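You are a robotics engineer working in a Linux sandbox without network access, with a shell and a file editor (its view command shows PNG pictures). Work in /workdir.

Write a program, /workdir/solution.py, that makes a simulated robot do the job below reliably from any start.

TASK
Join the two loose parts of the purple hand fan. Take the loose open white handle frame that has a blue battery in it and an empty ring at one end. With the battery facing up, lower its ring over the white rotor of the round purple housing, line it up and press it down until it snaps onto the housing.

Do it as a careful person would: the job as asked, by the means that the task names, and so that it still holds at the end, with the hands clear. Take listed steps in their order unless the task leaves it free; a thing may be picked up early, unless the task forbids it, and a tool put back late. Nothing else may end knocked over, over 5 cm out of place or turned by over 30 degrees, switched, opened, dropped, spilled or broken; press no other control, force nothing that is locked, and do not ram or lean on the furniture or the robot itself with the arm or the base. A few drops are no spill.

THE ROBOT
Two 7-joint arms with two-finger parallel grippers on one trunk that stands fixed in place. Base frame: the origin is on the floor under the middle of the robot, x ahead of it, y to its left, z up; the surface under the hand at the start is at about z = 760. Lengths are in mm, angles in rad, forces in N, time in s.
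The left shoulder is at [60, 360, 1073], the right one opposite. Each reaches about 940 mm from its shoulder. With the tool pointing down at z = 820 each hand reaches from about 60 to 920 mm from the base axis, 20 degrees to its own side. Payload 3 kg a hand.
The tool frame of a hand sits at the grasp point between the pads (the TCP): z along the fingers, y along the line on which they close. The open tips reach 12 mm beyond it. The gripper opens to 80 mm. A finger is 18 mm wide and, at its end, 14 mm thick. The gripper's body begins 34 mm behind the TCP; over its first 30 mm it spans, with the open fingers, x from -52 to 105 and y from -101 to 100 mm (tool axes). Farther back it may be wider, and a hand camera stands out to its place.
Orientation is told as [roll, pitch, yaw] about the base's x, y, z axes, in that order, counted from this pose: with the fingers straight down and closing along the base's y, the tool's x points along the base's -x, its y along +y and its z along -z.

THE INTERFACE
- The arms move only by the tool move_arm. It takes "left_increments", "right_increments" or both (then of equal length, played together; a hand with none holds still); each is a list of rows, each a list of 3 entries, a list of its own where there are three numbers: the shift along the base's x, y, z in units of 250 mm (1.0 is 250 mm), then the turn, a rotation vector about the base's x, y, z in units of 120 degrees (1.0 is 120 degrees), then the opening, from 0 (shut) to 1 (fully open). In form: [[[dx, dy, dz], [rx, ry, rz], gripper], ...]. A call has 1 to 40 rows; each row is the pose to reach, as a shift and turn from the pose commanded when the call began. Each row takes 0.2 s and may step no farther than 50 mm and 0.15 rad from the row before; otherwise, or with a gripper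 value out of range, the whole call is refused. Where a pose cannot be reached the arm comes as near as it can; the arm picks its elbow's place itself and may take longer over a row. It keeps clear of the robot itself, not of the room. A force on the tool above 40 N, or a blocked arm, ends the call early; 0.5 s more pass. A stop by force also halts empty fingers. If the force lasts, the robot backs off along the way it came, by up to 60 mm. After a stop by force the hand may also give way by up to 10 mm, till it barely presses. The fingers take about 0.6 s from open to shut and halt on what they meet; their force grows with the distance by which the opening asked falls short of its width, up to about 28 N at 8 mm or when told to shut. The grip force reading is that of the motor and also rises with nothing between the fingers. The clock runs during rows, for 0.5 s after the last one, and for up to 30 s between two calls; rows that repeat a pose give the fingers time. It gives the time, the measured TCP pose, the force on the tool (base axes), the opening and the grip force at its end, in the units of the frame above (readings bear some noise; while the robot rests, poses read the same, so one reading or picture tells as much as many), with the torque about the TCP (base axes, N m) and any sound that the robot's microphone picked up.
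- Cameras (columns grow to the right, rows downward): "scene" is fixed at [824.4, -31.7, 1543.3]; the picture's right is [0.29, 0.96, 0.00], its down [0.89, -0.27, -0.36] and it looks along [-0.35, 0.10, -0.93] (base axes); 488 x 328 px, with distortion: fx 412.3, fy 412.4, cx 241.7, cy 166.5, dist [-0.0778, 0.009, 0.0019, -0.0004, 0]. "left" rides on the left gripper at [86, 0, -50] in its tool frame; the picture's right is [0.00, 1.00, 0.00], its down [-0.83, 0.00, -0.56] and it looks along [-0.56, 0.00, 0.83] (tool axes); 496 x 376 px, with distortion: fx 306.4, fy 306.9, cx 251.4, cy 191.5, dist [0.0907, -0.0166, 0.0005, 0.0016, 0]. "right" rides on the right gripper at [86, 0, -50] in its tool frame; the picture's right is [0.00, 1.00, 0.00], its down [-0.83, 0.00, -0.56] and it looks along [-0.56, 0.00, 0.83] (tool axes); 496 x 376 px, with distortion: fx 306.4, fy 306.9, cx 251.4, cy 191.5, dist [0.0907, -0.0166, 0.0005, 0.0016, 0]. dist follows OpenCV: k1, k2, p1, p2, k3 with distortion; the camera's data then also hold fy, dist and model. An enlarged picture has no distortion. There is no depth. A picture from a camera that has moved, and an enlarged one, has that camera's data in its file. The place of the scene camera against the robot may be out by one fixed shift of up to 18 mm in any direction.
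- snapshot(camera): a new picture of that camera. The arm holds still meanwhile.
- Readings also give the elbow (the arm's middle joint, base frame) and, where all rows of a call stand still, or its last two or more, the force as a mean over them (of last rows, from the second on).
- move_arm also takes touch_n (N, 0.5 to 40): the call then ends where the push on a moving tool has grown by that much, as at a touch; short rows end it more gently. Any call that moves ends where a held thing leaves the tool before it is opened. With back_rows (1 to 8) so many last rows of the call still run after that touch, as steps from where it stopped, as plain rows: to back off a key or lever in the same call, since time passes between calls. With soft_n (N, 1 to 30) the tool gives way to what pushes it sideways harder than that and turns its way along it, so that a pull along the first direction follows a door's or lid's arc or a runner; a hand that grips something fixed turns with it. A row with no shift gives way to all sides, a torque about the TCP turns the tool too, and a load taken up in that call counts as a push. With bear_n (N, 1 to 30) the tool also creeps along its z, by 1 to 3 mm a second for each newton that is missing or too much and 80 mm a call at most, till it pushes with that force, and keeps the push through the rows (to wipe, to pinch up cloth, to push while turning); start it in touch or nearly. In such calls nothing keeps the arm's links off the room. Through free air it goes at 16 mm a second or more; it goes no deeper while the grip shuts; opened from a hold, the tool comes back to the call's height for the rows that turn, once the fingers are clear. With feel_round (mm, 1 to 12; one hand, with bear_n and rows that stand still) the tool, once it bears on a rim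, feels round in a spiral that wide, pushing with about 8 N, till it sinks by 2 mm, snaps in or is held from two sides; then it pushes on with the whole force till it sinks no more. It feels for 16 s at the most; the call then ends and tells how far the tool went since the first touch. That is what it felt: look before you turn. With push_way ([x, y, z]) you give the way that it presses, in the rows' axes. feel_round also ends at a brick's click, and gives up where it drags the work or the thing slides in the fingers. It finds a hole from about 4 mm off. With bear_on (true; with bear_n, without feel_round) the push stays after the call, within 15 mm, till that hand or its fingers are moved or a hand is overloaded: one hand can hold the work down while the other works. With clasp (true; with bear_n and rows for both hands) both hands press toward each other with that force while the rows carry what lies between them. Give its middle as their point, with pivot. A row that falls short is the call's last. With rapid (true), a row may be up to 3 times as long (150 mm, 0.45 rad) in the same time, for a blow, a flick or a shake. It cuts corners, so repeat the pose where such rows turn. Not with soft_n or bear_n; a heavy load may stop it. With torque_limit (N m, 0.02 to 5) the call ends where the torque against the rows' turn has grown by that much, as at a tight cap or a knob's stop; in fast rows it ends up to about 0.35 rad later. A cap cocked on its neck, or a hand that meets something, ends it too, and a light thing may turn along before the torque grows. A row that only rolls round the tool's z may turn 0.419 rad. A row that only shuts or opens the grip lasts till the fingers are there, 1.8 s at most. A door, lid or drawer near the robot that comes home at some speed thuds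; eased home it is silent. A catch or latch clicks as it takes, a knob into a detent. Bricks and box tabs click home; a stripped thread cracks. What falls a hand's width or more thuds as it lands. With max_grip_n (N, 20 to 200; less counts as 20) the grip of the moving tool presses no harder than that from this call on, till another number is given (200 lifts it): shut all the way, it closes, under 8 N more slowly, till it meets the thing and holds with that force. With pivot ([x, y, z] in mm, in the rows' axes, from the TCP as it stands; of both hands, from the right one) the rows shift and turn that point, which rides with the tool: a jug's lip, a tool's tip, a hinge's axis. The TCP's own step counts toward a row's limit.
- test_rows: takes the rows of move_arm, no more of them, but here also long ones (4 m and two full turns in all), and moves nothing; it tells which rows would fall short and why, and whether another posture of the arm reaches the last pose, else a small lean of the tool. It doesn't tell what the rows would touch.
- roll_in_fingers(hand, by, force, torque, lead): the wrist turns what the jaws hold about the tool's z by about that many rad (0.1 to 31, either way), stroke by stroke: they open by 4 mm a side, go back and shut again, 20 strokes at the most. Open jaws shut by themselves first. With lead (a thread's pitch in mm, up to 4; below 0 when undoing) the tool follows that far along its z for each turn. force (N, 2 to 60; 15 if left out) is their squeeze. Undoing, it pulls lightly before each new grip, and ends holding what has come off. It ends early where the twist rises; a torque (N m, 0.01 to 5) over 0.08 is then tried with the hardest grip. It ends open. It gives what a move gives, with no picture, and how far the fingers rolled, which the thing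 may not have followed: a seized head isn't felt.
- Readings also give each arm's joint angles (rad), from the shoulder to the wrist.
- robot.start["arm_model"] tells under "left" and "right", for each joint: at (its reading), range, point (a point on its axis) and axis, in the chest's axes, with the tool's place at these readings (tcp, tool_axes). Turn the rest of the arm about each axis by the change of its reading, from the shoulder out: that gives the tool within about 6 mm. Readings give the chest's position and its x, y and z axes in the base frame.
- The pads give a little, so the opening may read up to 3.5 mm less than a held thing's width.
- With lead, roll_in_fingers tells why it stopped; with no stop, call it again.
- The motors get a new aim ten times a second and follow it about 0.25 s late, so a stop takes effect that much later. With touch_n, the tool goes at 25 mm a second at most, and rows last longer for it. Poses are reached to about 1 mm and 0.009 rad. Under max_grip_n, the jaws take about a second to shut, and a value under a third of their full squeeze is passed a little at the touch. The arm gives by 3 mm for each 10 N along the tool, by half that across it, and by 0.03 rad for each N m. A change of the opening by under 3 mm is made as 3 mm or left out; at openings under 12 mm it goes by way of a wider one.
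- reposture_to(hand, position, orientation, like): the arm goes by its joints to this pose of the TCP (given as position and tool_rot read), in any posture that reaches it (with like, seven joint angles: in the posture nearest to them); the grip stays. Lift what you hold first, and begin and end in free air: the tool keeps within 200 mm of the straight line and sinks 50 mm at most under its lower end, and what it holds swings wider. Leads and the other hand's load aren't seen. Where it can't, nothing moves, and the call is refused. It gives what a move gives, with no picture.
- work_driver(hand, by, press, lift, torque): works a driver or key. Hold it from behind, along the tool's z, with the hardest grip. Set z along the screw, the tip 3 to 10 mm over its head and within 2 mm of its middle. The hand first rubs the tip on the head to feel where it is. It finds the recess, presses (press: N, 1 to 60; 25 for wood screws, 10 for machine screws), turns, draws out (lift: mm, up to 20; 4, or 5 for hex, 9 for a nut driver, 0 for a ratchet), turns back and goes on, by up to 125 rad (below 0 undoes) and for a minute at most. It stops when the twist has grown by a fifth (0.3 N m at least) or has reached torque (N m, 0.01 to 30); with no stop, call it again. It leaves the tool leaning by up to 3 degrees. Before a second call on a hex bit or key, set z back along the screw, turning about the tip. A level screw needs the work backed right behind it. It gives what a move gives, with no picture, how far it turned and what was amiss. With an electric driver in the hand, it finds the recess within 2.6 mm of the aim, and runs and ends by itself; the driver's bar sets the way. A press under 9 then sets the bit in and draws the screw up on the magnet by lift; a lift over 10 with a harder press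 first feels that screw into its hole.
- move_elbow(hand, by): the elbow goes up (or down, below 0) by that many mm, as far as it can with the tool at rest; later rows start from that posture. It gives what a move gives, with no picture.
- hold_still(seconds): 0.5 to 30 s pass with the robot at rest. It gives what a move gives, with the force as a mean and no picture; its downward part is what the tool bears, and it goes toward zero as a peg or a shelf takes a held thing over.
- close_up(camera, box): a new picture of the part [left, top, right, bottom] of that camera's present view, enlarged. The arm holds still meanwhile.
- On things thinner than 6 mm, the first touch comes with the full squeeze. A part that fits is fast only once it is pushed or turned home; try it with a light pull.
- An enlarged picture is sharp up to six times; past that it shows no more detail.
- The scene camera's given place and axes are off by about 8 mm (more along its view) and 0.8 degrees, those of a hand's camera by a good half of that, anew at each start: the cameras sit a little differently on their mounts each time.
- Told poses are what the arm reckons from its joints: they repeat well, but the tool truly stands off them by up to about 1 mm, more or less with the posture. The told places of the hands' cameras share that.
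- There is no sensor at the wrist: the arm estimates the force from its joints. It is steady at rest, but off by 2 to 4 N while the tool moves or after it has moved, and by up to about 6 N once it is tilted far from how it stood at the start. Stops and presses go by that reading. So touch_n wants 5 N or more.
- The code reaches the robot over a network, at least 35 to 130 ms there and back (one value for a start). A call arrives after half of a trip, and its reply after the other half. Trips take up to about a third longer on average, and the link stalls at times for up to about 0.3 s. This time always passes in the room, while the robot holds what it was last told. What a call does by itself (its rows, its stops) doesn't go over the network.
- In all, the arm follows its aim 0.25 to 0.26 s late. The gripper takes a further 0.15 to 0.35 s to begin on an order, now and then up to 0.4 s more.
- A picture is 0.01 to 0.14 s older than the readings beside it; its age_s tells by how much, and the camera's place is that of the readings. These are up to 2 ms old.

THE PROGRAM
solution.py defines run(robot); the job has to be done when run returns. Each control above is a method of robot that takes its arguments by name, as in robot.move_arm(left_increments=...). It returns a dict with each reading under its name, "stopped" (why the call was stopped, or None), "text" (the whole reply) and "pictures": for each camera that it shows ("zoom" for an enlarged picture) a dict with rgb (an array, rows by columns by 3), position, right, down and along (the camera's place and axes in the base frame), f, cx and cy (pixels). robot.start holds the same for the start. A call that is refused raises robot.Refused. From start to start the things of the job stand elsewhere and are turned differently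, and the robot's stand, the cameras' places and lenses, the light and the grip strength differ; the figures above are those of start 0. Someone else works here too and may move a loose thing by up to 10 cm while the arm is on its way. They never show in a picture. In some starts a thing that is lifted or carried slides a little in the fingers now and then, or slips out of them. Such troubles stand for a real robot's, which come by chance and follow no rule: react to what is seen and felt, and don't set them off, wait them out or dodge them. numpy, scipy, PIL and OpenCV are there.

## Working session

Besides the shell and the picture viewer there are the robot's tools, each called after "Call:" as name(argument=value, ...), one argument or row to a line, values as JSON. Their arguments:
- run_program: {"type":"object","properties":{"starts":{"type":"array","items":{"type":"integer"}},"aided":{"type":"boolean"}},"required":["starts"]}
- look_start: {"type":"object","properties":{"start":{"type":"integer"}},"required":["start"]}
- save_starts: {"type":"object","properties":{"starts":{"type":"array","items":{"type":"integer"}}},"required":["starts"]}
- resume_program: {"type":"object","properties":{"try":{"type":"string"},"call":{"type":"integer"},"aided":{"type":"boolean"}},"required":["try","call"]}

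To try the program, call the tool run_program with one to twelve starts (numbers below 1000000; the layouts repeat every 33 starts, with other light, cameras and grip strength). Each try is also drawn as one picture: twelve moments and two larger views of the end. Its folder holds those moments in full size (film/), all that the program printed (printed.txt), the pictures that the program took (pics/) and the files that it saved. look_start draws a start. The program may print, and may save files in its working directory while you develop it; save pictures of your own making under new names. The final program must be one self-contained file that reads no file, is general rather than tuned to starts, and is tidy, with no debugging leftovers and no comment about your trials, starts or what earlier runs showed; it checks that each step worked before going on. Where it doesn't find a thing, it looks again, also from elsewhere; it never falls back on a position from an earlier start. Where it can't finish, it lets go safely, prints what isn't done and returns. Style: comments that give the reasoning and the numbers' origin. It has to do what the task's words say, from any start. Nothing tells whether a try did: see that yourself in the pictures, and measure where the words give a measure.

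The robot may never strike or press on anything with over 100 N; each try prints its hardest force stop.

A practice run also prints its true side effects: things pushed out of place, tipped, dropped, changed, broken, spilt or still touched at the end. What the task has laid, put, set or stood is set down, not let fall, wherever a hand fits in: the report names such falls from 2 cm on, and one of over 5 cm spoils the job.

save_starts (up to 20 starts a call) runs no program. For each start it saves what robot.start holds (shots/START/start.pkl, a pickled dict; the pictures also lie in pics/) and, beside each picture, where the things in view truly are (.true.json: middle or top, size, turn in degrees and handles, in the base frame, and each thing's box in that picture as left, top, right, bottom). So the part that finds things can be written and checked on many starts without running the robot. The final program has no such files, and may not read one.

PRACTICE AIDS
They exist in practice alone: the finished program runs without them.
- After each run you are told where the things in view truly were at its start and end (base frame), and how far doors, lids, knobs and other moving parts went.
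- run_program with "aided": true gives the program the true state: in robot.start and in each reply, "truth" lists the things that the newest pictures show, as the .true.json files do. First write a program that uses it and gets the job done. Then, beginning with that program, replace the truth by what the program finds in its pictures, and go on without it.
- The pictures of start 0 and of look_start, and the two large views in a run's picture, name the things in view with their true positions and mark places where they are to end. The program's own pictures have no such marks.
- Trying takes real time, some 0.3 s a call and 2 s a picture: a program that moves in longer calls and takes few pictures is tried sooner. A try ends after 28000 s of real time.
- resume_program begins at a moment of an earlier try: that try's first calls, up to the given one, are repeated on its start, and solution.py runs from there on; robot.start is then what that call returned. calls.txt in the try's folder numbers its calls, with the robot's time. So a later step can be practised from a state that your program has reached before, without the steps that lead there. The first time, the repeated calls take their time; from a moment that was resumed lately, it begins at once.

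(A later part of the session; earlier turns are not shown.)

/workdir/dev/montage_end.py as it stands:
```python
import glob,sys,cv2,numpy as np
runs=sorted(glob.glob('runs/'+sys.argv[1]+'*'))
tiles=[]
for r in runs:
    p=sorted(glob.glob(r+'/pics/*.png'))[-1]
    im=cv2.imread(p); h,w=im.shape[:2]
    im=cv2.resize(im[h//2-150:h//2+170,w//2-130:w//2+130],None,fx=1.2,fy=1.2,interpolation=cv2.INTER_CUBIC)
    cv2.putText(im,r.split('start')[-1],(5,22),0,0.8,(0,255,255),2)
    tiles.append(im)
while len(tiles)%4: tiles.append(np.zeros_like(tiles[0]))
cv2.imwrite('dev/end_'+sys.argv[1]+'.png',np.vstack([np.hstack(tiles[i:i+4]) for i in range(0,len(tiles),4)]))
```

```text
truly, at the end (base frame, mm): motor housing middle [824.0, -262.0, 776.0], turned -166.0 degrees; driver bit middle [539.0, -559.0, 778.0], turned to 0.0 degrees (shut 0.0, open 360.0); small screw middle [556.0, -489.0, 761.0], turned -149.0 degrees; small screw middle [556.0, -482.0, 761.0], turned 141.0 degrees; small screw middle [562.0, -472.0, 761.0], turned -124.0 degrees; small screw middle [554.0, -468.0, 761.0], turned 91.0 degrees; small screw middle [545.0, -469.0, 761.0], turned 81.0 degrees; small screw middle [532.0, -471.0, 761.0], turned -166.0 degrees; small screw middle [538.0, -464.0, 761.0], turned -6.0 degrees; small screw middle [552.0, -456.0, 761.0], turned -94.0 degrees; small screw middle [544.0, -457.0, 761.0], turned -67.0 degrees; small screw middle [537.0, -458.0, 761.0], turned 142.0 degrees; electric screwdriver middle [440.0, -510.0, 778.0], turned -116.0 degrees; screw tray middle [670.0, -408.0, 773.0], turned -129.0 degrees; air speed tester middle [492.0, -786.0, 778.0], turned -135.0 degrees; vane wheel middle [560.0, -800.0, 783.0], turned to 0.0 degrees (shut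 0.0, open 360.0)
truly, parts that move: fan rotor turns from 0 (shut) to 360 (open) degrees: 0 at the start, 0 to 0 on the way, 0 at the end; fan rotor turns from 0 (shut) to 360 (open) degrees: -0 at the start, -0 to -0 on the way, -0 at the end; fan button slides from 0 (shut) to 1 (open) mm: -0 at the start, -0 to -0 on the way, -0 at the end; long carton flap turns from 0 (shut) to 180 (open) degrees: 215.6 at the start, 215.6 to 215.6 on the way, 215.6 at the end; fan rotor turns from 0 (shut) to 360 (open) degrees: -0 at the start, -0 to -0 on the way, -0 at the end; fan rotor turns from 0 (shut) to 360 (open) degrees: -0 at the start, -0.4 to -0 on the way, -0.4 at the end; driver bit turns from 0 (shut) to 360 (open) degrees: 0 at the start, 0 to 0 on the way, 0 at the end; vane wheel turns from 0 (shut) to 360 (open) degrees: 0 at the start, 0 to 0 on the way, 0 at the end
The frame is snapped onto the housing.

start 299: the program ran to its end; ended at 174 s after 84 calls; force stops 0; side effects: none; picture: runs/126_start299/film.png
truly, at the start (base frame, mm): motor housing middle [595.0, -324.0, 773.0], turned 68.0 degrees; small screw middle [515.0, -414.0, 761.0], turned 16.0 degrees; driver lever middle [448.0, -514.0, 802.0], turned to -0.0 degrees (shut 0.0, open 7.0); small screw middle [521.0, -438.0, 761.0], turned 36.0 degrees; small screw middle [505.0, -445.0, 761.0], turned -159.0 degrees; small screw middle [525.0, -444.0, 761.0], turned -123.0 degrees; small screw middle [529.0, -442.0, 761.0], turned -109.0 degrees; small screw middle [518.0, -451.0, 761.0], turned -118.0 degrees; small screw middle [523.0, -453.0, 761.0], turned 50.0 degrees; small screw middle [530.0, -451.0, 761.0], turned 71.0 degrees; fan rotor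 middle [595.0, -324.0, 793.0], turned to 0.0 degrees (shut 0.0, open 360.0); small screw middle [504.0, -459.0, 761.0], turned 36.0 degrees; small screw middle [536.0, -452.0, 761.0], turned 28.0 degrees; small screw middle [527.0, -458.0, 761.0], turned -23.0 degrees; small screw middle [518.0, -462.0, 761.0], turned 115.0 degrees; small screw middle [537.0, -458.0, 761.0], turned 142.0 degrees
truly, at the end (base frame, mm): motor housing middle [581.0, -307.0, 776.0], turned 95.0 degrees; driver bit middle [539.0, -559.0, 778.0], turned to 0.0 degrees (shut 0.0, open 360.0); driver lever middle [448.0, -514.0, 802.0], turned to -0.0 degrees (shut 0.0, open 7.0); small screw middle [556.0, -489.0, 761.0], turned -149.0 degrees; small screw middle [556.0, -482.0, 761.0], turned 141.0 degrees; small screw middle [562.0, -472.0, 761.0], turned -124.0 degrees; small screw middle [554.0, -468.0, 761.0], turned 91.0 degrees; small screw middle [545.0, -469.0, 761.0], turned 81.0 degrees; small screw middle [532.0, -471.0, 761.0], turned -166.0 degrees; small screw middle [538.0, -464.0, 761.0], turned -6.0 degrees; small screw middle [552.0, -456.0, 761.0], turned -94.0 degrees; small screw middle [544.0, -457.0, 761.0], turned -67.0 degrees; small screw middle [537.0, -458.0, 761.0], turned 142.0 degrees; small screw middle [536.0, -452.0, 761.0], turned 28.0 degrees; electric screwdriver middle [440.0, -510.0, 778.0], turned -116.0 degrees; screw tray middle [670.0, -408.0, 773.0], turned -129.0 degrees
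truly, parts that move: driver lever turns from 0 (shut) to 7 (open) degrees: -0 at the start, -0 to -0 on the way, -0 at the end; fan rotor turns from 0 (shut) to 360 (open) degrees: 0 at the start, 0 to 0 on the way, 0 at the end; driver bit turns from 0 (shut) to 360 (open) degrees: 0 at the start, 0 to 0 on the way, 0 at the end; direction slide slides from 0 (shut) to 6 (open) mm: 0 at the start, 0 to 0 on the way, 0 at the end; long carton flap turns from 0 (shut) to 180 (open) degrees: 215.6 at the start, 215.6 to 215.6 on the way, 215.6 at the end; fan rotor turns from 0 (shut) to 360 (open) degrees: 0 at the start, 0 to 0 on the way, 0 at the end; fan rotor turns from 0 (shut) to 360 (open) degrees: -0 at the start, -0 to -0 on the way, -0 at the end; fan button slides from 0 (shut) to 1 (open) mm: -0 at the start, -0 to -0 on the way, -0 at the end
The frame is snapped onto the housing.
```

```bash
cd /workdir; python dev/montage_end.py 126 && python -c "
import cv2; im=cv2.imread('dev/end_126.png'); cv2.imwrite('dev/end_126.png',cv2.resize(im,None,fx=.75,fy=.75,interpolation=cv2.INTER_AREA))"
```

```text
(no output)
```

View /workdir/dev/end_126.png

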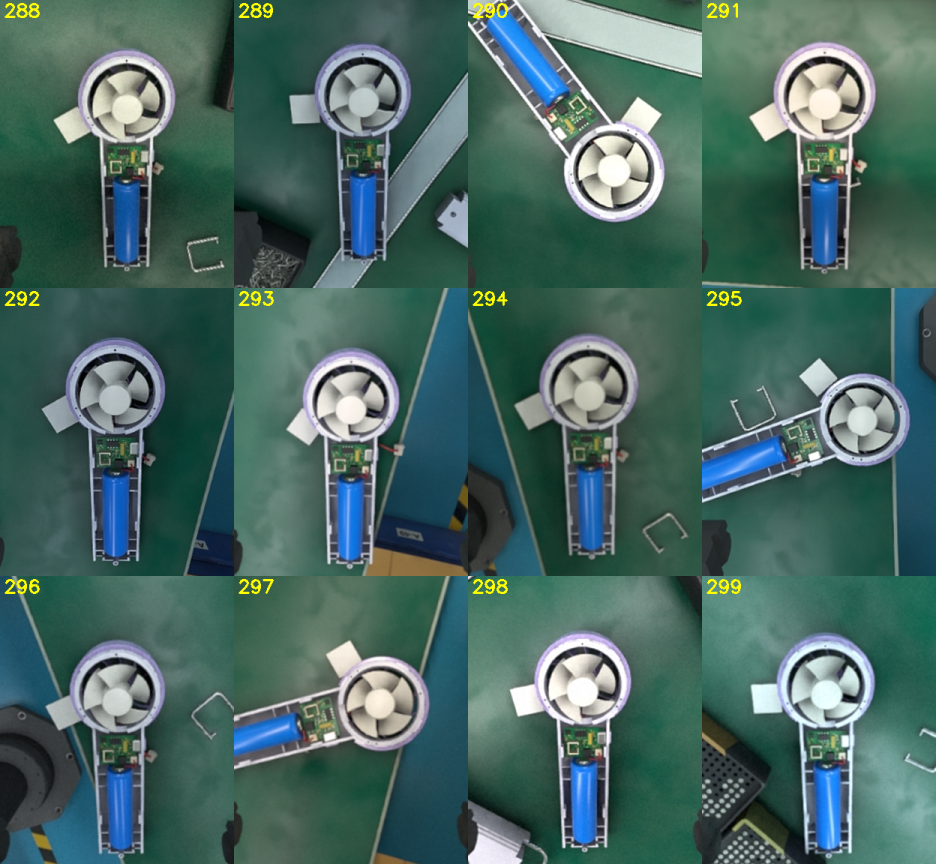

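Call:
run_program(
  starts=[300,301,302,303,304,305,306,307,308,309,310,311],
)

```text
start 300: the program ran to its end; ended at 220 s after 104 calls; force stops 0; side effects: none; picture: runs/127_start300/film.png
truly, at the start (base frame, mm): motor housing middle [780.0, -91.0, 773.0], turned 135.0 degrees; square hanging loop middle [664.0, -262.0, 761.0], turned 159.0 degrees; fan rotor middle [780.0, -91.0, 793.0], turned to 0.0 degrees (shut 0.0, open 360.0); screw tray middle [705.0, -443.0, 773.0], turned -129.0 degrees; screw tray middle [780.0, -396.0, 773.0], turned -131.0 degrees; small screw middle [557.0, -473.0, 761.0], turned 36.0 degrees; small screw middle [565.0, -477.0, 761.0], turned -109.0 degrees; small screw middle [560.0, -479.0, 761.0], turned -123.0 degrees; small screw middle [571.0, -487.0, 761.0], turned 28.0 degrees; small screw middle [566.0, -487.0, 761.0], turned 71.0 degrees; small screw middle [588.0, -492.0, 761.0], turned -94.0 degrees; small screw middle [559.0, -488.0, 761.0], turned 50.0 degrees; small screw middle [579.0, -493.0, 761.0], turned -67.0 degrees; small screw middle [573.0, -494.0, 761.0], turned 142.0 degrees; motor lead middle [803.0, -57.0, 775.0]; cooling plate middle [824.0, -103.0, 762.0], turned 69.0 degrees
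truly, at the end (base frame, mm): motor housing middle [782.0, -90.0, 776.0], turned 136.0 degrees; driver lever middle [484.0, -550.0, 802.0], turned to -0.0 degrees (shut 0.0, open 7.0); driver bit middle [574.0, -595.0, 778.0], turned to 0.0 degrees (shut 0.0, open 360.0); small screw middle [567.0, -507.0, 761.0], turned -166.0 degrees; electric screwdriver middle [475.0, -546.0, 778.0], turned -116.0 degrees; small screw middle [559.0, -507.0, 761.0], turned 126.0 degrees; small screw middle [590.0, -503.0, 761.0], turned 91.0 degrees; small screw middle [550.0, -507.0, 761.0], turned -162.0 degrees; small screw middle [561.0, -501.0, 761.0], turned -26.0 degrees; small screw middle [574.0, -499.0, 761.0], turned -6.0 degrees; small screw middle [563.0, -498.0, 761.0], turned 150.0 degrees; small screw middle [573.0, -494.0, 761.0], turned 142.0 degrees; small screw middle [553.0, -497.0, 761.0], turned 115.0 degrees; small screw middle [571.0, -487.0, 761.0], turned 28.0 degrees; small screw middle [559.0, -488.0, 761.0], turned 50.0 degrees; small screw middle [566.0, -487.0, 761.0], turned 71.0 degrees
truly, parts that move: fan rotor turns from 0 (shut) to 360 (open) degrees: 0 at the start, -0.5 to 0 on the way, -0.5 at the end; fan rotor turns from 0 (shut) to 360 (open) degrees: 0 at the start, 0 to 0 on the way, -0 at the end; fan button slides from 0 (shut) to 1 (open) mm: -0 at the start, -0 to -0 on the way, -0 at the end; fan rotor turns from 0 (shut) to 360 (open) degrees: -0 at the start, -0 to -0 on the way, -0 at the end; long carton flap turns from 0 (shut) to 180 (open) degrees: 215.6 at the start, 215.6 to 215.6 on the way, 215.6 at the end; outer carton flap turns from 0 (shut) to 180 (open) degrees: 213.6 at the start, 213.6 to 213.6 on the way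, 213.6 at the end; fan rotor turns from 0 (shut) to 360 (open) degrees: -0.5 at the start, -0.5 to -0.5 on the way, -0.5 at the end; fan rotor turns from 0 (shut) to 360 (open) degrees: -0.3 at the start, -0.3 to -0.3 on the way, -0.3 at the end
Trouble: the left arm was stopped: stopped in row 4 (left hand): the held thing left the tool; the commanded pose is now the measured one.
The frame is snapped onto the housing.

start 301: the program ran to its end; ended at 144 s after 68 calls; force stops 0; side effects: none; picture: runs/127_start301/film.png
truly, at the start (base frame, mm): motor housing middle [735.0, -70.0, 773.0], turned -91.0 degrees; square hanging loop middle [629.0, -226.0, 761.0], turned 159.0 degrees; small screw middle [515.0, -414.0, 761.0], turned 16.0 degrees; small screw middle [521.0, -438.0, 761.0], turned 36.0 degrees; small screw middle [505.0, -445.0, 761.0], turned -159.0 degrees; small screw middle [529.0, -442.0, 761.0], turned -109.0 degrees; small screw middle [525.0, -444.0, 761.0], turned -123.0 degrees; small screw middle [518.0, -451.0, 761.0], turned -118.0 degrees; small screw middle [530.0, -451.0, 761.0], turned 71.0 degrees; small screw middle [523.0, -453.0, 761.0], turned 50.0 degrees; small screw middle [536.0, -452.0, 761.0], turned 28.0 degrees; small screw middle [504.0, -459.0, 761.0], turned 36.0 degrees; small screw middle [527.0, -458.0, 761.0], turned -23.0 degrees; small screw middle [518.0, -462.0, 761.0], turned 115.0 degrees; small screw middle [537.0, -458.0, 761.0], turned 142.0 degrees; small screw middle [527.0, -463.0, 761.0], turned 150.0 degrees
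truly, at the end (base frame, mm): motor housing middle [750.0, -73.0, 776.0], turned -65.0 degrees; driver bit middle [539.0, -559.0, 778.0], turned to 0.0 degrees (shut 0.0, open 360.0); driver lever middle [448.0, -514.0, 802.0], turned to -0.0 degrees (shut 0.0, open 7.0); small screw middle [556.0, -489.0, 761.0], turned -149.0 degrees; small screw middle [556.0, -482.0, 761.0], turned 141.0 degrees; small screw middle [562.0, -472.0, 761.0], turned -124.0 degrees; small screw middle [554.0, -468.0, 761.0], turned 91.0 degrees; small screw middle [545.0, -469.0, 761.0], turned 81.0 degrees; small screw middle [552.0, -456.0, 761.0], turned -94.0 degrees; electric screwdriver middle [440.0, -510.0, 778.0], turned -116.0 degrees; screw tray middle [670.0, -408.0, 773.0], turned -129.0 degrees; air speed tester middle [492.0, -786.0, 778.0], turned -135.0 degrees; vane wheel middle [560.0, -800.0, 783.0], turned to 0.0 degrees (shut 0.0, open 360.0); screw tray middle [745.0, -360.0, 773.0], turned -131.0 degrees; rear shell middle [734.0, 622.0, 663.0], turned 135.0 degrees; rear shell middle [807.0, 551.0, 663.0], turned 135.0 degrees
truly, parts that move: fan rotor turns from 0 (shut) to 360 (open) degrees: 0 at the start, 0 to 0 on the way, -0 at the end; fan rotor turns from 0 (shut) to 360 (open) degrees: -0 at the start, -0 to -0 on the way, -0 at the end; fan button slides from 0 (shut) to 1 (open) mm: -0 at the start, -0 to -0 on the way, -0 at the end; driver lever turns from 0 (shut) to 7 (open) degrees: -0 at the start, -0 to -0 on the way, -0 at the end; long carton flap turns from 0 (shut) to 180 (open) degrees: 215.6 at the start, 215.6 to 215.6 on the way, 215.6 at the end; fan rotor turns from 0 (shut) to 360 (open) degrees: 0 at the start, -0.3 to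 0 on the way, -0.3 at the end; fan rotor turns from 0 (shut) to 360 (open) degrees: -0 at the start, -0.2 to -0 on the way, -0.2 at the end; outer carton flap turns from 0 (shut) to 180 (open) degrees: 213.6 at the start, 213.6 to 213.6 on the way, 213.6 at the end
The frame is snapped onto the housing.

start 302: the program ran to its end; ended at 137 s after 62 calls; force stops 0; side effects: none; picture: runs/127_start302/film.png
truly, at the start (base frame, mm): motor housing middle [690.0, -170.0, 773.0], turned 32.0 degrees; electric screwdriver middle [475.0, -546.0, 778.0], turned -116.0 degrees; square hanging loop middle [664.0, -262.0, 761.0], turned 159.0 degrees; cooling plate middle [669.0, -210.0, 762.0], turned -34.0 degrees; fan rotor middle [690.0, -170.0, 793.0], turned to 0.0 degrees (shut 0.0, open 360.0); motor lead middle [718.0, -200.0, 775.0]; screw tray middle [705.0, -443.0, 773.0], turned -129.0 degrees; motor plug middle [740.0, -204.0, 763.0], turned 20.0 degrees; screw tray middle [780.0, -396.0, 773.0], turned -131.0 degrees; battery cell middle [803.0, 3.0, 772.0], turned -135.0 degrees; handle frame middle [828.0, -22.0, 771.0], turned -135.0 degrees; long carton flap middle [734.0, 336.0, 648.0], turned to 215.6 degrees (shut 0.0, open 180.0)
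truly, at the end (base frame, mm): motor housing middle [690.0, -168.0, 776.0], turned 33.0 degrees; driver lever middle [484.0, -550.0, 802.0], turned to -0.0 degrees (shut 0.0, open 7.0); driver bit middle [574.0, -595.0, 778.0], turned to 0.0 degrees (shut 0.0, open 360.0); small screw middle [591.0, -524.0, 761.0], turned -149.0 degrees; small screw middle [567.0, -507.0, 761.0], turned -166.0 degrees; small screw middle [559.0, -507.0, 761.0], turned 126.0 degrees; electric screwdriver middle [475.0, -546.0, 778.0], turned -116.0 degrees; small screw middle [590.0, -503.0, 761.0], turned 91.0 degrees; small screw middle [550.0, -507.0, 761.0], turned -162.0 degrees; small screw middle [561.0, -501.0, 761.0], turned -26.0 degrees; small screw middle [574.0, -499.0, 761.0], turned -6.0 degrees; small screw middle [563.0, -498.0, 761.0], turned 150.0 degrees; small screw middle [579.0, -493.0, 761.0], turned -67.0 degrees; small screw middle [573.0, -494.0, 761.0], turned 142.0 degrees; small screw middle [562.0, -494.0, 761.0], turned -23.0 degrees; small screw middle [553.0, -497.0, 761.0], turned 115.0 degrees
truly, parts that move: fan rotor turns from 0 (shut) to 360 (open) degrees: 0 at the start, -0.1 to 0 on the way, 0 at the end; long carton flap turns from 0 (shut) to 180 (open) degrees: 215.6 at the start, 215.6 to 215.6 on the way, 215.6 at the end; fan rotor turns from 0 (shut) to 360 (open) degrees: 0 at the start, 0 to 0 on the way, 0 at the end; fan rotor turns from 0 (shut) to 360 (open) degrees: -0 at the start, -0 to -0 on the way, -0 at the end; fan button slides from 0 (shut) to 1 (open) mm: -0 at the start, -0 to -0 on the way, -0 at the end; outer carton flap turns from 0 (shut) to 180 (open) degrees: 213.6 at the start, 213.6 to 213.6 on the way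, 213.6 at the end; fan rotor turns from 0 (shut) to 360 (open) degrees: 0 at the start, 0 to 0 on the way, 0 at the end; fan rotor turns from 0 (shut) to 360 (open) degrees: 0 at the start, 0 to 0 on the way, 0 at the end
The frame is snapped onto the housing.

start 303: the program ran to its end; ended at 94 s after 49 calls; force stops 0; side effects: none; picture: runs/127_start303/film.png
truly, at the start (base frame, mm): motor housing middle [723.0, -104.0, 773.0], turned 73.0 degrees; square hanging loop middle [593.0, -262.0, 761.0], turned 159.0 degrees; small screw middle [479.0, -450.0, 761.0], turned 16.0 degrees; small screw middle [486.0, -473.0, 761.0], turned 36.0 degrees; small screw middle [494.0, -477.0, 761.0], turned -109.0 degrees; small screw middle [490.0, -479.0, 761.0], turned -123.0 degrees; small screw middle [470.0, -480.0, 761.0], turned -159.0 degrees; small screw middle [495.0, -487.0, 761.0], turned 71.0 degrees; small screw middle [500.0, -487.0, 761.0], turned 28.0 degrees; small screw middle [482.0, -486.0, 761.0], turned -118.0 degrees; small screw middle [488.0, -488.0, 761.0], turned 50.0 degrees; small screw middle [502.0, -494.0, 761.0], turned 142.0 degrees; small screw middle [517.0, -492.0, 761.0], turned -94.0 degrees; small screw middle [509.0, -493.0, 761.0], turned -67.0 degrees; small screw middle [491.0, -494.0, 761.0], turned -23.0 degrees; screw tray middle [634.0, -443.0, 773.0], turned -129.0 degrees
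truly, at the end (base frame, mm): motor housing middle [714.0, -109.0, 776.0], turned 102.0 degrees; driver bit middle [504.0, -595.0, 778.0], turned to 0.0 degrees (shut 0.0, open 360.0); small screw middle [521.0, -524.0, 761.0], turned -149.0 degrees; small screw middle [521.0, -517.0, 761.0], turned 141.0 degrees; small screw middle [526.0, -507.0, 761.0], turned -124.0 degrees; screw tray middle [634.0, -443.0, 773.0], turned -129.0 degrees; electric screwdriver middle [405.0, -546.0, 778.0], turned -116.0 degrees; screw tray middle [709.0, -396.0, 773.0], turned -131.0 degrees; air speed tester middle [457.0, -821.0, 778.0], turned -135.0 degrees; rear shell middle [698.0, 587.0, 663.0], turned 135.0 degrees; square hanging loop middle [593.0, -262.0, 761.0], turned 159.0 degrees; rear shell middle [772.0, 516.0, 663.0], turned 135.0 degrees; rear shell middle [748.0, 563.0, 663.0], turned -45.0 degrees; rear shell middle [822.0, 493.0, 663.0], turned -44.0 degrees; long carton flap middle [664.0, 336.0, 648.0], turned to 215.6 degrees (shut 0.0, open 180.0)
truly, parts that move: fan rotor turns from 0 (shut) to 360 (open) degrees: 0 at the start, 0 to 0 on the way, 0 at the end; fan button slides from 0 (shut) to 1 (open) mm: -0 at the start, -0 to -0 on the way, -0 at the end; fan rotor turns from 0 (shut) to 360 (open) degrees: -0 at the start, -0 to -0 on the way, -0 at the end; fan rotor turns from 0 (shut) to 360 (open) degrees: 0.1 at the start, 0.1 to 0.1 on the way, 0.1 at the end; fan rotor turns from 0 (shut) to 360 (open) degrees: 0.1 at the start, 0.1 to 0.1 on the way, 0.1 at the end; fan rotor turns from 0 (shut) to 360 (open) degrees: 0.1 at the start, 0.1 to 0.3 on the way, 0.3 at the end; fan rotor turns from 0 (shut) to 360 (open) degrees: 0.3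 at the start, 0.3 to 0.3 on the way, 0.3 at the end; long carton flap turns from 0 (shut) to 180 (open) degrees: 215.6 at the start, 215.6 to 215.6 on the way, 215.6 at the end
The frame is snapped onto the housing.

start 304: the program ran to its end; ended at 156 s after 65 calls; force stops 0; side effects: none; picture: runs/127_start304/film.png
truly, at the start (base frame, mm): motor housing middle [572.0, -194.0, 773.0], turned -41.0 degrees; motor lead middle [551.0, -230.0, 775.0]; motor plug middle [554.0, -253.0, 763.0], turned -53.0 degrees; fan rotor middle [572.0, -194.0, 793.0], turned to -0.0 degrees (shut 0.0, open 360.0); cooling plate middle [527.0, -186.0, 762.0], turned -107.0 degrees; cooling plate lead middle [540.0, -189.0, 766.0]; small screw middle [505.0, -445.0, 761.0], turned -159.0 degrees; small screw middle [521.0, -438.0, 761.0], turned 36.0 degrees; small screw middle [525.0, -444.0, 761.0], turned -123.0 degrees; small screw middle [518.0, -451.0, 761.0], turned -118.0 degrees; small screw middle [504.0, -459.0, 761.0], turned 36.0 degrees; driver lever middle [448.0, -514.0, 802.0], turned to -0.0 degrees (shut 0.0, open 7.0); small screw middle [523.0, -453.0, 761.0], turned 50.0 degrees; small screw middle [530.0, -451.0, 761.0], turned 71.0 degrees; small screw middle [518.0, -462.0, 761.0], turned 115.0 degrees; small screw middle [527.0, -458.0, 761.0], turned -23.0 degrees
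truly, at the end (base frame, mm): motor housing middle [571.0, -195.0, 776.0], turned -40.0 degrees; driver bit middle [539.0, -559.0, 778.0], turned to 0.0 degrees (shut 0.0, open 360.0); driver lever middle [448.0, -514.0, 802.0], turned to -0.0 degrees (shut 0.0, open 7.0); small screw middle [556.0, -489.0, 761.0], turned -149.0 degrees; small screw middle [556.0, -482.0, 761.0], turned 141.0 degrees; small screw middle [562.0, -472.0, 761.0], turned -124.0 degrees; small screw middle [554.0, -468.0, 761.0], turned 91.0 degrees; small screw middle [545.0, -469.0, 761.0], turned 81.0 degrees; small screw middle [538.0, -464.0, 761.0], turned -6.0 degrees; small screw middle [552.0, -456.0, 761.0], turned -94.0 degrees; small screw middle [544.0, -457.0, 761.0], turned -67.0 degrees; electric screwdriver middle [440.0, -510.0, 778.0], turned -116.0 degrees; screw tray middle [670.0, -408.0, 773.0], turned -129.0 degrees; air speed tester middle [492.0, -786.0, 778.0], turned -135.0 degrees; fan rotor middle [336.0, -648.0, 796.0], turned to -0.0 degrees (shut 0.0, open 360.0); vane wheel middle [560.0, -800.0, 783.0], turned to 0.0 degrees (shut 0.0, open 360.0)
truly, parts that move: fan rotor turns from 0 (shut) to 360 (open) degrees: -0 at the start, -0.1 to -0 on the way, -0 at the end; driver lever turns from 0 (shut) to 7 (open) degrees: -0 at the start, -0 to -0 on the way, -0 at the end; fan button slides from 0 (shut) to 1 (open) mm: -0 at the start, -0 to -0 on the way, -0 at the end; driver bit turns from 0 (shut) to 360 (open) degrees: 0 at the start, 0 to 0 on the way, 0 at the end; direction slide slides from 0 (shut) to 6 (open) mm: 0 at the start, 0 to 0 on the way, 0 at the end; long carton flap turns from 0 (shut) to 180 (open) degrees: 215.6 at the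 start, 215.6 to 215.6 on the way, 215.6 at the end; fan rotor turns from 0 (shut) to 360 (open) degrees: -0 at the start, -0 to -0 on the way, -0 at the end; fan rotor turns from 0 (shut) to 360 (open) degrees: -0 at the start, -0 to -0 on the way, -0 at the end
The frame is snapped onto the housing.

start 305: the program ran to its end; ended at 367 s after 187 calls; force stops 0; side effects: none; picture: runs/127_start305/film.png
truly, at the start (base frame, mm): motor housing middle [844.0, -276.0, 773.0], turned -110.0 degrees; driver lever middle [448.0, -514.0, 802.0], turned to -0.0 degrees (shut 0.0, open 7.0); electric screwdriver middle [440.0, -510.0, 778.0], turned -116.0 degrees; driver bit middle [539.0, -559.0, 778.0], turned to 0.0 degrees (shut 0.0, open 360.0); screw tray middle [670.0, -408.0, 773.0], turned -129.0 degrees; square hanging loop middle [629.0, -226.0, 761.0], turned 159.0 degrees; screw tray middle [745.0, -360.0, 773.0], turned -131.0 degrees; motor plug middle [783.0, -280.0, 763.0], turned -122.0 degrees; battery cell middle [768.0, 38.0, 772.0], turned -135.0 degrees; motor lead middle [804.0, -269.0, 775.0]; handle frame middle [793.0, 14.0, 771.0], turned -135.0 degrees; fan rotor middle [844.0, -276.0, 793.0], turned to 0.0 degrees (shut 0.0, open 360.0)
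truly, at the end (base frame, mm): motor housing middle [844.0, -275.0, 776.0], turned -110.0 degrees; driver bit middle [539.0, -559.0, 778.0], turned to 0.0 degrees (shut 0.0, open 360.0); small screw middle [556.0, -489.0, 761.0], turned -149.0 degrees; small screw middle [556.0, -482.0, 761.0], turned 141.0 degrees; small screw middle [562.0, -472.0, 761.0], turned -124.0 degrees; small screw middle [554.0, -468.0, 761.0], turned 91.0 degrees; small screw middle [545.0, -469.0, 761.0], turned 81.0 degrees; small screw middle [538.0, -464.0, 761.0], turned -6.0 degrees; small screw middle [552.0, -456.0, 761.0], turned -94.0 degrees; small screw middle [544.0, -457.0, 761.0], turned -67.0 degrees; electric screwdriver middle [440.0, -510.0, 778.0], turned -116.0 degrees; screw tray middle [670.0, -408.0, 773.0], turned -129.0 degrees; air speed tester middle [492.0, -786.0, 778.0], turned -135.0 degrees; vane wheel middle [560.0, -800.0, 783.0], turned to 0.0 degrees (shut 0.0, open 360.0); screw tray middle [745.0, -360.0, 773.0], turned -131.0 degrees; rear shell middle [734.0, 622.0, 663.0], turned 135.0 degrees
truly, parts that move: driver lever turns from 0 (shut) to 7 (open) degrees: -0 at the start, -0 to -0 on the way, -0 at the end; driver bit turns from 0 (shut) to 360 (open) degrees: 0 at the start, 0 to 0 on the way, 0 at the end; fan rotor turns from 0 (shut) to 360 (open) degrees: 0 at the start, -0.3 to 0 on the way, -0.1 at the end; long carton flap turns from 0 (shut) to 180 (open) degrees: 215.6 at the start, 215.6 to 215.6 on the way, 215.6 at the end; fan rotor turns from 0 (shut) to 360 (open) degrees: 0 at the start, 0 to 0 on the way, 0 at the end; fan rotor turns from 0 (shut) to 360 (open) degrees: -0 at the start, -0 to -0 on the way, -0 at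 the end; fan button slides from 0 (shut) to 1 (open) mm: -0 at the start, -0 to -0 on the way, -0 at the end; outer carton flap turns from 0 (shut) to 180 (open) degrees: 213.6 at the start, 213.6 to 213.6 on the way, 213.6 at the end
Trouble: the left arm was stopped: stopped in row 10 (left hand): the held thing left the tool; the commanded pose is now the measured one.
Trouble: the right arm was stopped: stopped in row 5 (right hand): the held thing left the tool; the commanded pose is now the measured one.
Trouble: the right arm was stopped: stopped in row 8 (right hand): the held thing left the tool; the commanded pose is now the measured one.
The frame is snapped onto the housing.

start 306: the program ran to its end; ended at 94 s after 49 calls; force stops 0; side effects: none; picture: runs/127_start306/film.png
truly, at the start (base frame, mm): motor housing middle [752.0, -226.0, 773.0], turned -175.0 degrees; battery cell middle [733.0, 3.0, 772.0], turned -135.0 degrees; square hanging loop middle [593.0, -262.0, 761.0], turned 159.0 degrees; handle frame middle [757.0, -22.0, 771.0], turned -135.0 degrees; fan button middle [755.0, -44.0, 768.0], slid to -0.0 (shut 0.0, open 1.0); small screw middle [479.0, -450.0, 761.0], turned 16.0 degrees; screw tray middle [634.0, -443.0, 773.0], turned -129.0 degrees; small screw middle [486.0, -473.0, 761.0], turned 36.0 degrees; small screw middle [494.0, -477.0, 761.0], turned -109.0 degrees; small screw middle [490.0, -479.0, 761.0], turned -123.0 degrees; small screw middle [495.0, -487.0, 761.0], turned 71.0 degrees; small screw middle [500.0, -487.0, 761.0], turned 28.0 degrees; small screw middle [470.0, -480.0, 761.0], turned -159.0 degrees; small screw middle [488.0, -488.0, 761.0], turned 50.0 degrees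; small screw middle [482.0, -486.0, 761.0], turned -118.0 degrees; small screw middle [517.0, -492.0, 761.0], turned -94.0 degrees
truly, at the end (base frame, mm): motor housing middle [753.0, -225.0, 776.0], turned -176.0 degrees; driver bit middle [503.0, -595.0, 778.0], turned to 0.0 degrees (shut 0.0, open 360.0); small screw middle [521.0, -524.0, 761.0], turned -149.0 degrees; small screw middle [521.0, -517.0, 761.0], turned 141.0 degrees; small screw middle [526.0, -507.0, 761.0], turned -124.0 degrees; small screw middle [519.0, -503.0, 761.0], turned 91.0 degrees; driver lever middle [413.0, -550.0, 802.0], turned to -0.0 degrees (shut 0.0, open 7.0); screw tray middle [634.0, -443.0, 773.0], turned -129.0 degrees; electric screwdriver middle [405.0, -546.0, 778.0], turned -116.0 degrees; screw tray middle [709.0, -396.0, 773.0], turned -131.0 degrees; air speed tester middle [456.0, -821.0, 778.0], turned -135.0 degrees; square hanging loop middle [593.0, -262.0, 761.0], turned 159.0 degrees; rear shell middle [772.0, 516.0, 663.0], turned 135.0 degrees; fan rotor middle [752.0, -223.0, 796.0], turned to -0.1 degrees (shut 0.0, open 360.0); rear shell middle [822.0, 493.0, 663.0], turned -45.0 degrees; long carton flap middle [664.0, 336.0, 648.0], turned to 215.6 degrees (shut 0.0, open 180.0)
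truly, parts that move: fan button slides from 0 (shut) to 1 (open) mm: -0 at the start, -0 to -0 on the way, -0 at the end; fan rotor turns from 0 (shut) to 360 (open) degrees: 0 at the start, 0 to 0 on the way, -0 at the end; fan rotor turns from 0 (shut) to 360 (open) degrees: -0 at the start, -0 to -0 on the way, -0 at the end; fan rotor turns from 0 (shut) to 360 (open) degrees: 0.1 at the start, 0.1 to 0.1 on the way, 0.1 at the end; fan rotor turns from 0 (shut) to 360 (open) degrees: -0.2 at the start, -0.2 to -0.2 on the way, -0.2 at the end; fan rotor turns from 0 (shut) to 360 (open) degrees: -0.1 at the start, -0.1 to -0.1 on the way, -0.1 at the end; fan rotor turns from 0 (shut) to 360 (open) degrees: -0.1 at the start, -0.1 to -0.1 on the way, -0.1 at the end; long carton flap turns from 0 (shut) to 180 (open) degrees: 215.6 at the start, 215.6 to 215.6 on the way, 215.6 at the end
The frame is snapped onto the housing.

start 307: the program ran to its end; ended at 166 s after 84 calls; force stops 0; side effects: none; picture: runs/127_start307/film.png
truly, at the start (base frame, mm): motor housing middle [650.0, -162.0, 773.0], turned -43.0 degrees; motor lead middle [628.0, -196.0, 775.0]; fan rotor middle [650.0, -162.0, 793.0], turned to 0.0 degrees (shut 0.0, open 360.0); motor plug middle [628.0, -220.0, 763.0], turned -57.0 degrees; square hanging loop middle [629.0, -226.0, 761.0], turned 159.0 degrees; cooling plate middle [605.0, -152.0, 762.0], turned -109.0 degrees; small screw middle [505.0, -445.0, 761.0], turned -159.0 degrees; battery cell middle [768.0, 38.0, 772.0], turned -135.0 degrees; small screw middle [518.0, -451.0, 761.0], turned -118.0 degrees; small screw middle [523.0, -453.0, 761.0], turned 50.0 degrees; small screw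 middle [504.0, -459.0, 761.0], turned 36.0 degrees; small screw middle [554.0, -468.0, 761.0], turned 91.0 degrees; small screw middle [515.0, -471.0, 761.0], turned -162.0 degrees; small screw middle [532.0, -471.0, 761.0], turned -166.0 degrees; screw tray middle [670.0, -408.0, 773.0], turned -129.0 degrees; driver lever middle [448.0, -514.0, 802.0], turned to -0.0 degrees (shut 0.0, open 7.0)
truly, at the end (base frame, mm): motor housing middle [653.0, -164.0, 776.0], turned -46.0 degrees; driver bit middle [539.0, -559.0, 778.0], turned to 0.0 degrees (shut 0.0, open 360.0); driver lever middle [448.0, -514.0, 802.0], turned to -0.0 degrees (shut 0.0, open 7.0); small screw middle [556.0, -489.0, 761.0], turned -149.0 degrees; small screw middle [556.0, -482.0, 761.0], turned 141.0 degrees; small screw middle [562.0, -472.0, 761.0], turned -124.0 degrees; small screw middle [554.0, -468.0, 761.0], turned 91.0 degrees; small screw middle [545.0, -469.0, 761.0], turned 81.0 degrees; small screw middle [552.0, -456.0, 761.0], turned -94.0 degrees; electric screwdriver middle [440.0, -510.0, 778.0], turned -116.0 degrees; screw tray middle [670.0, -408.0, 773.0], turned -129.0 degrees; air speed tester middle [492.0, -786.0, 778.0], turned -135.0 degrees; fan rotor middle [336.0, -648.0, 796.0], turned to -0.0 degrees (shut 0.0, open 360.0); vane wheel middle [560.0, -800.0, 783.0], turned to 0.0 degrees (shut 0.0, open 360.0); rear shell middle [299.0, -615.0, 793.0], turned -131.0 degrees; screw tray middle [745.0, -360.0, 773.0], turned -131.0 degrees
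truly, parts that move: fan rotor turns from 0 (shut) to 360 (open) degrees: 0 at the start, 0 to 2.3 on the way, -0 at the end; driver lever turns from 0 (shut) to 7 (open) degrees: -0 at the start, -0 to -0 on the way, -0 at the end; fan rotor turns from 0 (shut) to 360 (open) degrees: 0 at the start, 0 to 0 on the way, 0 at the end; fan button slides from 0 (shut) to 1 (open) mm: -0 at the start, -0 to -0 on the way, -0 at the end; fan rotor turns from 0 (shut) to 360 (open) degrees: -0 at the start, -0 to -0 on the way, -0 at the end; driver bit turns from 0 (shut) to 360 (open) degrees: 0 at the start, 0 to 0 on the way, 0 at the end; fan rotor turns from 0 (shut) to 360 (open) degrees: -0 at the start, -0 to -0 on the way, -0 at the end; fan rotor turns from 0 (shut) to 360 (open) degrees: -0 at the start, -0 to -0 on the way, -0 at the end
Trouble: the left arm was stopped: stopped in row 9 (left hand): the held thing left the tool; the commanded pose is now the measured one.
The frame is snapped onto the housing.

start 308: the program ran to its end; ended at 147 s after 72 calls; force stops 0; side effects: none; picture: runs/127_start308/film.png
truly, at the start (base frame, mm): motor housing middle [646.0, -333.0, 773.0], turned 130.0 degrees; fan rotor middle [646.0, -333.0, 793.0], turned to 0.0 degrees (shut 0.0, open 360.0); driver lever middle [484.0, -550.0, 802.0], turned to -0.0 degrees (shut 0.0, open 7.0); motor lead middle [672.0, -299.0, 778.0]; electric screwdriver middle [475.0, -546.0, 778.0], turned -116.0 degrees; cooling plate middle [689.0, -348.0, 762.0], turned 64.0 degrees; motor plug middle [677.0, -284.0, 764.0], turned 102.0 degrees; square hanging loop middle [664.0, -262.0, 761.0], turned 159.0 degrees; screw tray middle [705.0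, -443.0, 773.0], turned -129.0 degrees; driver bit middle [574.0, -595.0, 778.0], turned to 0.0 degrees (shut 0.0, open 360.0); screw tray middle [780.0, -396.0, 773.0], turned -131.0 degrees; screwdriver plug middle [593.0, -310.0, 660.0], turned -135.0 degrees; rear shell middle [334.0, -650.0, 793.0], turned -131.0 degrees; battery cell middle [803.0, 3.0, 772.0], turned -135.0 degrees; handle frame middle [828.0, -22.0, 771.0], turned -135.0 degrees; fan button middle [826.0, -44.0, 768.0], slid to -0.0 (shut 0.0, open 1.0)
truly, at the end (base frame, mm): motor housing middle [647.0, -332.0, 776.0], turned 129.0 degrees; driver lever middle [484.0, -550.0, 802.0], turned to -0.0 degrees (shut 0.0, open 7.0); driver bit middle [574.0, -595.0, 778.0], turned to 0.0 degrees (shut 0.0, open 360.0); small screw middle [591.0, -517.0, 761.0], turned 141.0 degrees; small screw middle [567.0, -507.0, 761.0], turned -166.0 degrees; small screw middle [597.0, -507.0, 761.0], turned -124.0 degrees; small screw middle [581.0, -504.0, 761.0], turned 81.0 degrees; small screw middle [559.0, -507.0, 761.0], turned 126.0 degrees; electric screwdriver middle [475.0, -546.0, 778.0], turned -116.0 degrees; small screw middle [574.0, -499.0, 761.0], turned -6.0 degrees; small screw middle [561.0, -501.0, 761.0], turned -26.0 degrees; small screw middle [550.0, -507.0, 761.0], turned -162.0 degrees; small screw middle [562.0, -498.0, 761.0], turned 150.0 degrees; small screw middle [573.0, -494.0, 761.0], turned 142.0 degrees; small screw middle [562.0, -494.0, 761.0], turned -23.0 degrees; small screw middle [553.0, -498.0, 761.0], turned 115.0 degrees
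truly, parts that move: fan rotor turns from 0 (shut) to 360 (open) degrees: 0 at the start, -0.6 to 0 on the way, -0.5 at the end; driver lever turns from 0 (shut) to 7 (open) degrees: -0 at the start, -0 to -0 on the way, -0 at the end; driver bit turns from 0 (shut) to 360 (open) degrees: 0 at the start, 0 to 0 on the way, 0 at the end; fan button slides from 0 (shut) to 1 (open) mm: -0 at the start, -0 to -0 on the way, -0 at the end; fan rotor turns from 0 (shut) to 360 (open) degrees: 0 at the start, 0 to 0 on the way, 0 at the end; fan rotor turns from 0 (shut) to 360 (open) degrees: -0 at the start, -0 to -0 on the way, -0 at the end; direction slide slides from 0 (shut) to 6 (open) mm: 0 at the start, 0 to 0 on the way, 0 at the end
The frame is snapped onto the housing.

start 309: the program ran to its end; ended at 183 s after 80 calls; force stops 0; side effects: none; picture: runs/127_start309/film.png
truly, at the start (base frame, mm): motor housing middle [894.0, -229.0, 773.0], turned -85.0 degrees; driver lever middle [484.0, -479.0, 802.0], turned to -0.0 degrees (shut 0.0, open 7.0); electric screwdriver middle [475.0, -475.0, 778.0], turned -116.0 degrees; square hanging loop middle [664.0, -191.0, 761.0], turned 159.0 degrees; screw tray middle [705.0, -373.0, 773.0], turned -129.0 degrees; driver bit middle [574.0, -524.0, 778.0], turned to 0.0 degrees (shut 0.0, open 360.0); battery cell middle [803.0, 74.0, 772.0], turned -135.0 degrees; handle frame middle [828.0, 49.0, 771.0], turned -135.0 degrees; screw tray middle [780.0, -325.0, 773.0], turned -131.0 degrees; rear shell middle [334.0, -580.0, 793.0], turned -131.0 degrees; motor lead middle [854.0, -240.0, 775.0]
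truly, at the end (base frame, mm): motor housing middle [881.0, -213.0, 776.0], turned -85.0 degrees; driver bit middle [574.0, -524.0, 778.0], turned to 0.0 degrees (shut 0.0, open 360.0); driver lever middle [484.0, -479.0, 802.0], turned to -0.0 degrees (shut 0.0, open 7.0); electric screwdriver middle [475.0, -475.0, 778.0], turned -116.0 degrees; small screw middle [591.0, -453.0, 761.0], turned -149.0 degrees; small screw middle [591.0, -447.0, 761.0], turned 141.0 degrees; small screw middle [567.0, -436.0, 761.0], turned -166.0 degrees; small screw middle [597.0, -437.0, 761.0], turned -124.0 degrees; small screw middle [559.0, -437.0, 761.0], turned 126.0 degrees; small screw middle [550.0, -436.0, 761.0], turned -162.0 degrees; small screw middle [581.0, -433.0, 761.0], turned 81.0 degrees; small screw middle [590.0, -432.0, 761.0], turned 91.0 degrees; small screw middle [561.0, -430.0, 761.0], turned -26.0 degrees; small screw middle [574.0, -428.0, 761.0], turned -6.0 degrees; small screw middle [563.0, -427.0, 761.0], turned 150.0 degrees; small screw middle [553.0, -427.0, 761.0], turned 115.0 degrees
truly, parts that move: driver lever turns from 0 (shut) to 7 (open) degrees: -0 at the start, -0 to -0 on the way, -0 at the end; driver bit turns from 0 (shut) to 360 (open) degrees: 0 at the start, 0 to 0 on the way, 0 at the end; long carton flap turns from 0 (shut) to 180 (open) degrees: 215.6 at the start, 215.6 to 215.6 on the way, 215.6 at the end; fan rotor turns from 0 (shut) to 360 (open) degrees: 0 at the start, 0 to 0 on the way, 0 at the end; fan rotor turns from 0 (shut) to 360 (open) degrees: -0 at the start, -0 to -0 on the way, -0 at the end; fan button slides from 0 (shut) to 1 (open) mm: -0 at the start, -0 to -0 on the way, -0 at the end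; vane wheel turns from 0 (shut) to 360 (open) degrees: 0 at the start, 0 to 0 on the way, 0 at the end; fan rotor turns from 0 (shut) to 360 (open) degrees: -0 at the start, -0 to 0.2 on the way, 0.2 at the end
The frame is snapped onto the housing.

start 310: the program ran to its end; ended at 177 s after 80 calls; force stops 0; side effects: none; picture: runs/127_start310/film.png
truly, at the start (base frame, mm): motor housing middle [846.0, -306.0, 773.0], turned 34.0 degrees; square hanging loop middle [629.0, -226.0, 761.0], turned 159.0 degrees; small screw middle [514.0, -414.0, 761.0], turned 16.0 degrees; small screw middle [521.0, -438.0, 761.0], turned 36.0 degrees; small screw middle [529.0, -442.0, 761.0], turned -109.0 degrees; small screw middle [525.0, -444.0, 761.0], turned -123.0 degrees; screw tray middle [670.0, -408.0, 773.0], turned -129.0 degrees; small screw middle [530.0, -451.0, 761.0], turned 71.0 degrees; small screw middle [536.0, -452.0, 761.0], turned 28.0 degrees; small screw middle [505.0, -445.0, 761.0], turned -159.0 degrees; small screw middle [523.0, -453.0, 761.0], turned 50.0 degrees; small screw middle [518.0, -451.0, 761.0], turned -118.0 degrees; small screw middle [552.0, -456.0, 761.0], turned -94.0 degrees; small screw middle [544.0, -457.0, 761.0], turned -67.0 degrees; small screw middle [537.0, -458.0, 761.0], turned 142.0 degrees; small screw middle [527.0, -458.0, 761.0], turned -23.0 degrees
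truly, at the end (base frame, mm): motor housing middle [845.0, -317.0, 776.0], turned 26.0 degrees; driver bit middle [539.0, -559.0, 778.0], turned to 0.0 degrees (shut 0.0, open 360.0); driver lever middle [448.0, -515.0, 802.0], turned to -0.0 degrees (shut 0.0, open 7.0); small screw middle [556.0, -489.0, 761.0], turned -149.0 degrees; small screw middle [556.0, -482.0, 761.0], turned 141.0 degrees; small screw middle [561.0, -472.0, 761.0], turned -124.0 degrees; small screw middle [554.0, -468.0, 761.0], turned 91.0 degrees; small screw middle [545.0, -469.0, 761.0], turned 81.0 degrees; small screw middle [552.0, -456.0, 761.0], turned -94.0 degrees; small screw middle [544.0, -457.0, 761.0], turned -67.0 degrees; electric screwdriver middle [440.0, -510.0, 778.0], turned -116.0 degrees; screw tray middle [670.0, -408.0, 773.0], turned -129.0 degrees; air speed tester middle [492.0, -786.0, 778.0], turned -135.0 degrees; fan rotor middle [336.0, -648.0, 796.0], turned to -0.0 degrees (shut 0.0, open 360.0); vane wheel middle [560.0, -800.0, 783.0], turned to 0.0 degrees (shut 0.0, open 360.0); rear shell middle [299.0, -615.0, 793.0], turned -131.0 degrees
truly, parts that move: fan rotor turns from 0 (shut) to 360 (open) degrees: 0 at the start, 0 to 0 on the way, 0 at the end; fan rotor turns from 0 (shut) to 360 (open) degrees: -0 at the start, -0 to -0 on the way, -0 at the end; fan button slides from 0 (shut) to 1 (open) mm: -0 at the start, -0 to -0 on the way, -0 at the end; long carton flap turns from 0 (shut) to 180 (open) degrees: 215.6 at the start, 215.6 to 215.6 on the way, 215.6 at the end; fan rotor turns from 0 (shut) to 360 (open) degrees: -0 at the start, -0 to 0.6 on the way, -0 at the end; driver bit turns from 0 (shut) to 360 (open) degrees: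 0 at the start, 0 to 0 on the way, 0 at the end; driver lever turns from 0 (shut) to 7 (open) degrees: -0 at the start, -0 to -0 on the way, -0 at the end; fan rotor turns from 0 (shut) to 360 (open) degrees: 0.1 at the start, 0.1 to 0.1 on the way, 0.1 at the end
The frame is snapped onto the housing.

start 311: the program ran to its end; ended at 200 s after 94 calls; force stops 0; side effects: none; picture: runs/127_start311/film.png
truly, at the start (base frame, mm): motor housing middle [853.0, -266.0, 773.0], turned -25.0 degrees; rear shell middle [299.0, -615.0, 793.0], turned -131.0 degrees; fan rotor middle [336.0, -648.0, 796.0], turned to -0.0 degrees (shut 0.0, open 360.0); rear shell middle [225.0, -674.0, 793.0], turned -138.0 degrees; fan rotor middle [259.0, -711.0, 796.0], turned to -0.0 degrees (shut 0.0, open 360.0); fan button middle [298.0, -637.0, 780.0], slid to -0.0 (shut 0.0, open 1.0); hand fan middle [338.0, -649.0, 776.0], turned -131.0 degrees; hand fan middle [261.0, -713.0, 776.0], turned -138.0 degrees; handle frame middle [299.0, -615.0, 781.0], turned -131.0 degrees; handle frame middle [225.0, -674.0, 781.0], turned -138.0 degrees; handle screw middle [244.0, -567.0, 782.0], turned -131.0 degrees; air speed tester middle [492.0, -786.0, 778.0], turned -135.0 degrees; battery cell middle [768.0, 38.0, 772.0], turned -135.0 degrees; driver lever middle [448.0, -515.0, 802.0], turned to -0.0 degrees (shut 0.0, open 7.0); direction slide middle [393.0, -487.0, 799.0], slid to 0.0 (shut 0.0, open 6.0); handle frame middle [793.0, 14.0, 771.0], turned -135.0 degrees
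truly, at the end (base frame, mm): motor housing middle [839.0, -256.0, 776.0], turned 2.0 degrees; driver bit middle [539.0, -559.0, 778.0], turned to 0.0 degrees (shut 0.0, open 360.0); driver lever middle [448.0, -515.0, 802.0], turned to -0.0 degrees (shut 0.0, open 7.0); small screw middle [556.0, -489.0, 761.0], turned -149.0 degrees; small screw middle [556.0, -482.0, 761.0], turned 141.0 degrees; small screw middle [561.0, -472.0, 761.0], turned -124.0 degrees; small screw middle [554.0, -468.0, 761.0], turned 91.0 degrees; small screw middle [545.0, -469.0, 761.0], turned 81.0 degrees; small screw middle [532.0, -471.0, 761.0], turned -166.0 degrees; small screw middle [538.0, -464.0, 761.0], turned -6.0 degrees; small screw middle [552.0, -456.0, 761.0], turned -94.0 degrees; small screw middle [544.0, -457.0, 761.0], turned -67.0 degrees; small screw middle [537.0, -458.0, 761.0], turned 142.0 degrees; small screw middle [536.0, -452.0, 761.0], turned 28.0 degrees; electric screwdriver middle [440.0, -510.0, 778.0], turned -116.0 degrees; screw tray middle [670.0, -408.0, 773.0], turned -129.0 degrees
truly, parts that move: fan rotor turns from 0 (shut) to 360 (open) degrees: -0 at the start, -0 to -0 on the way, -0 at the end; fan rotor turns from 0 (shut) to 360 (open) degrees: -0 at the start, -0 to -0 on the way, -0 at the end; fan button slides from 0 (shut) to 1 (open) mm: -0 at the start, -0 to -0 on the way, -0 at the end; driver lever turns from 0 (shut) to 7 (open) degrees: -0 at the start, -0 to -0 on the way, -0 at the end; direction slide slides from 0 (shut) to 6 (open) mm: 0 at the start, 0 to 0 on the way, 0 at the end; charger switch turns from 0 (shut) to 20 (open) degrees: -0 at the start, -0 to -0 on the way, -0 at the end; vane wheel turns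 from 0 (shut) to 360 (open) degrees: 0 at the start, 0 to 0 on the way, 0 at the end; top left small parts cabinet drawer slides from 0 (shut) to 125 (open) mm: 0 at the start, 0 to 0 on the way, 0 at the end
The frame is snapped onto the housing.
```

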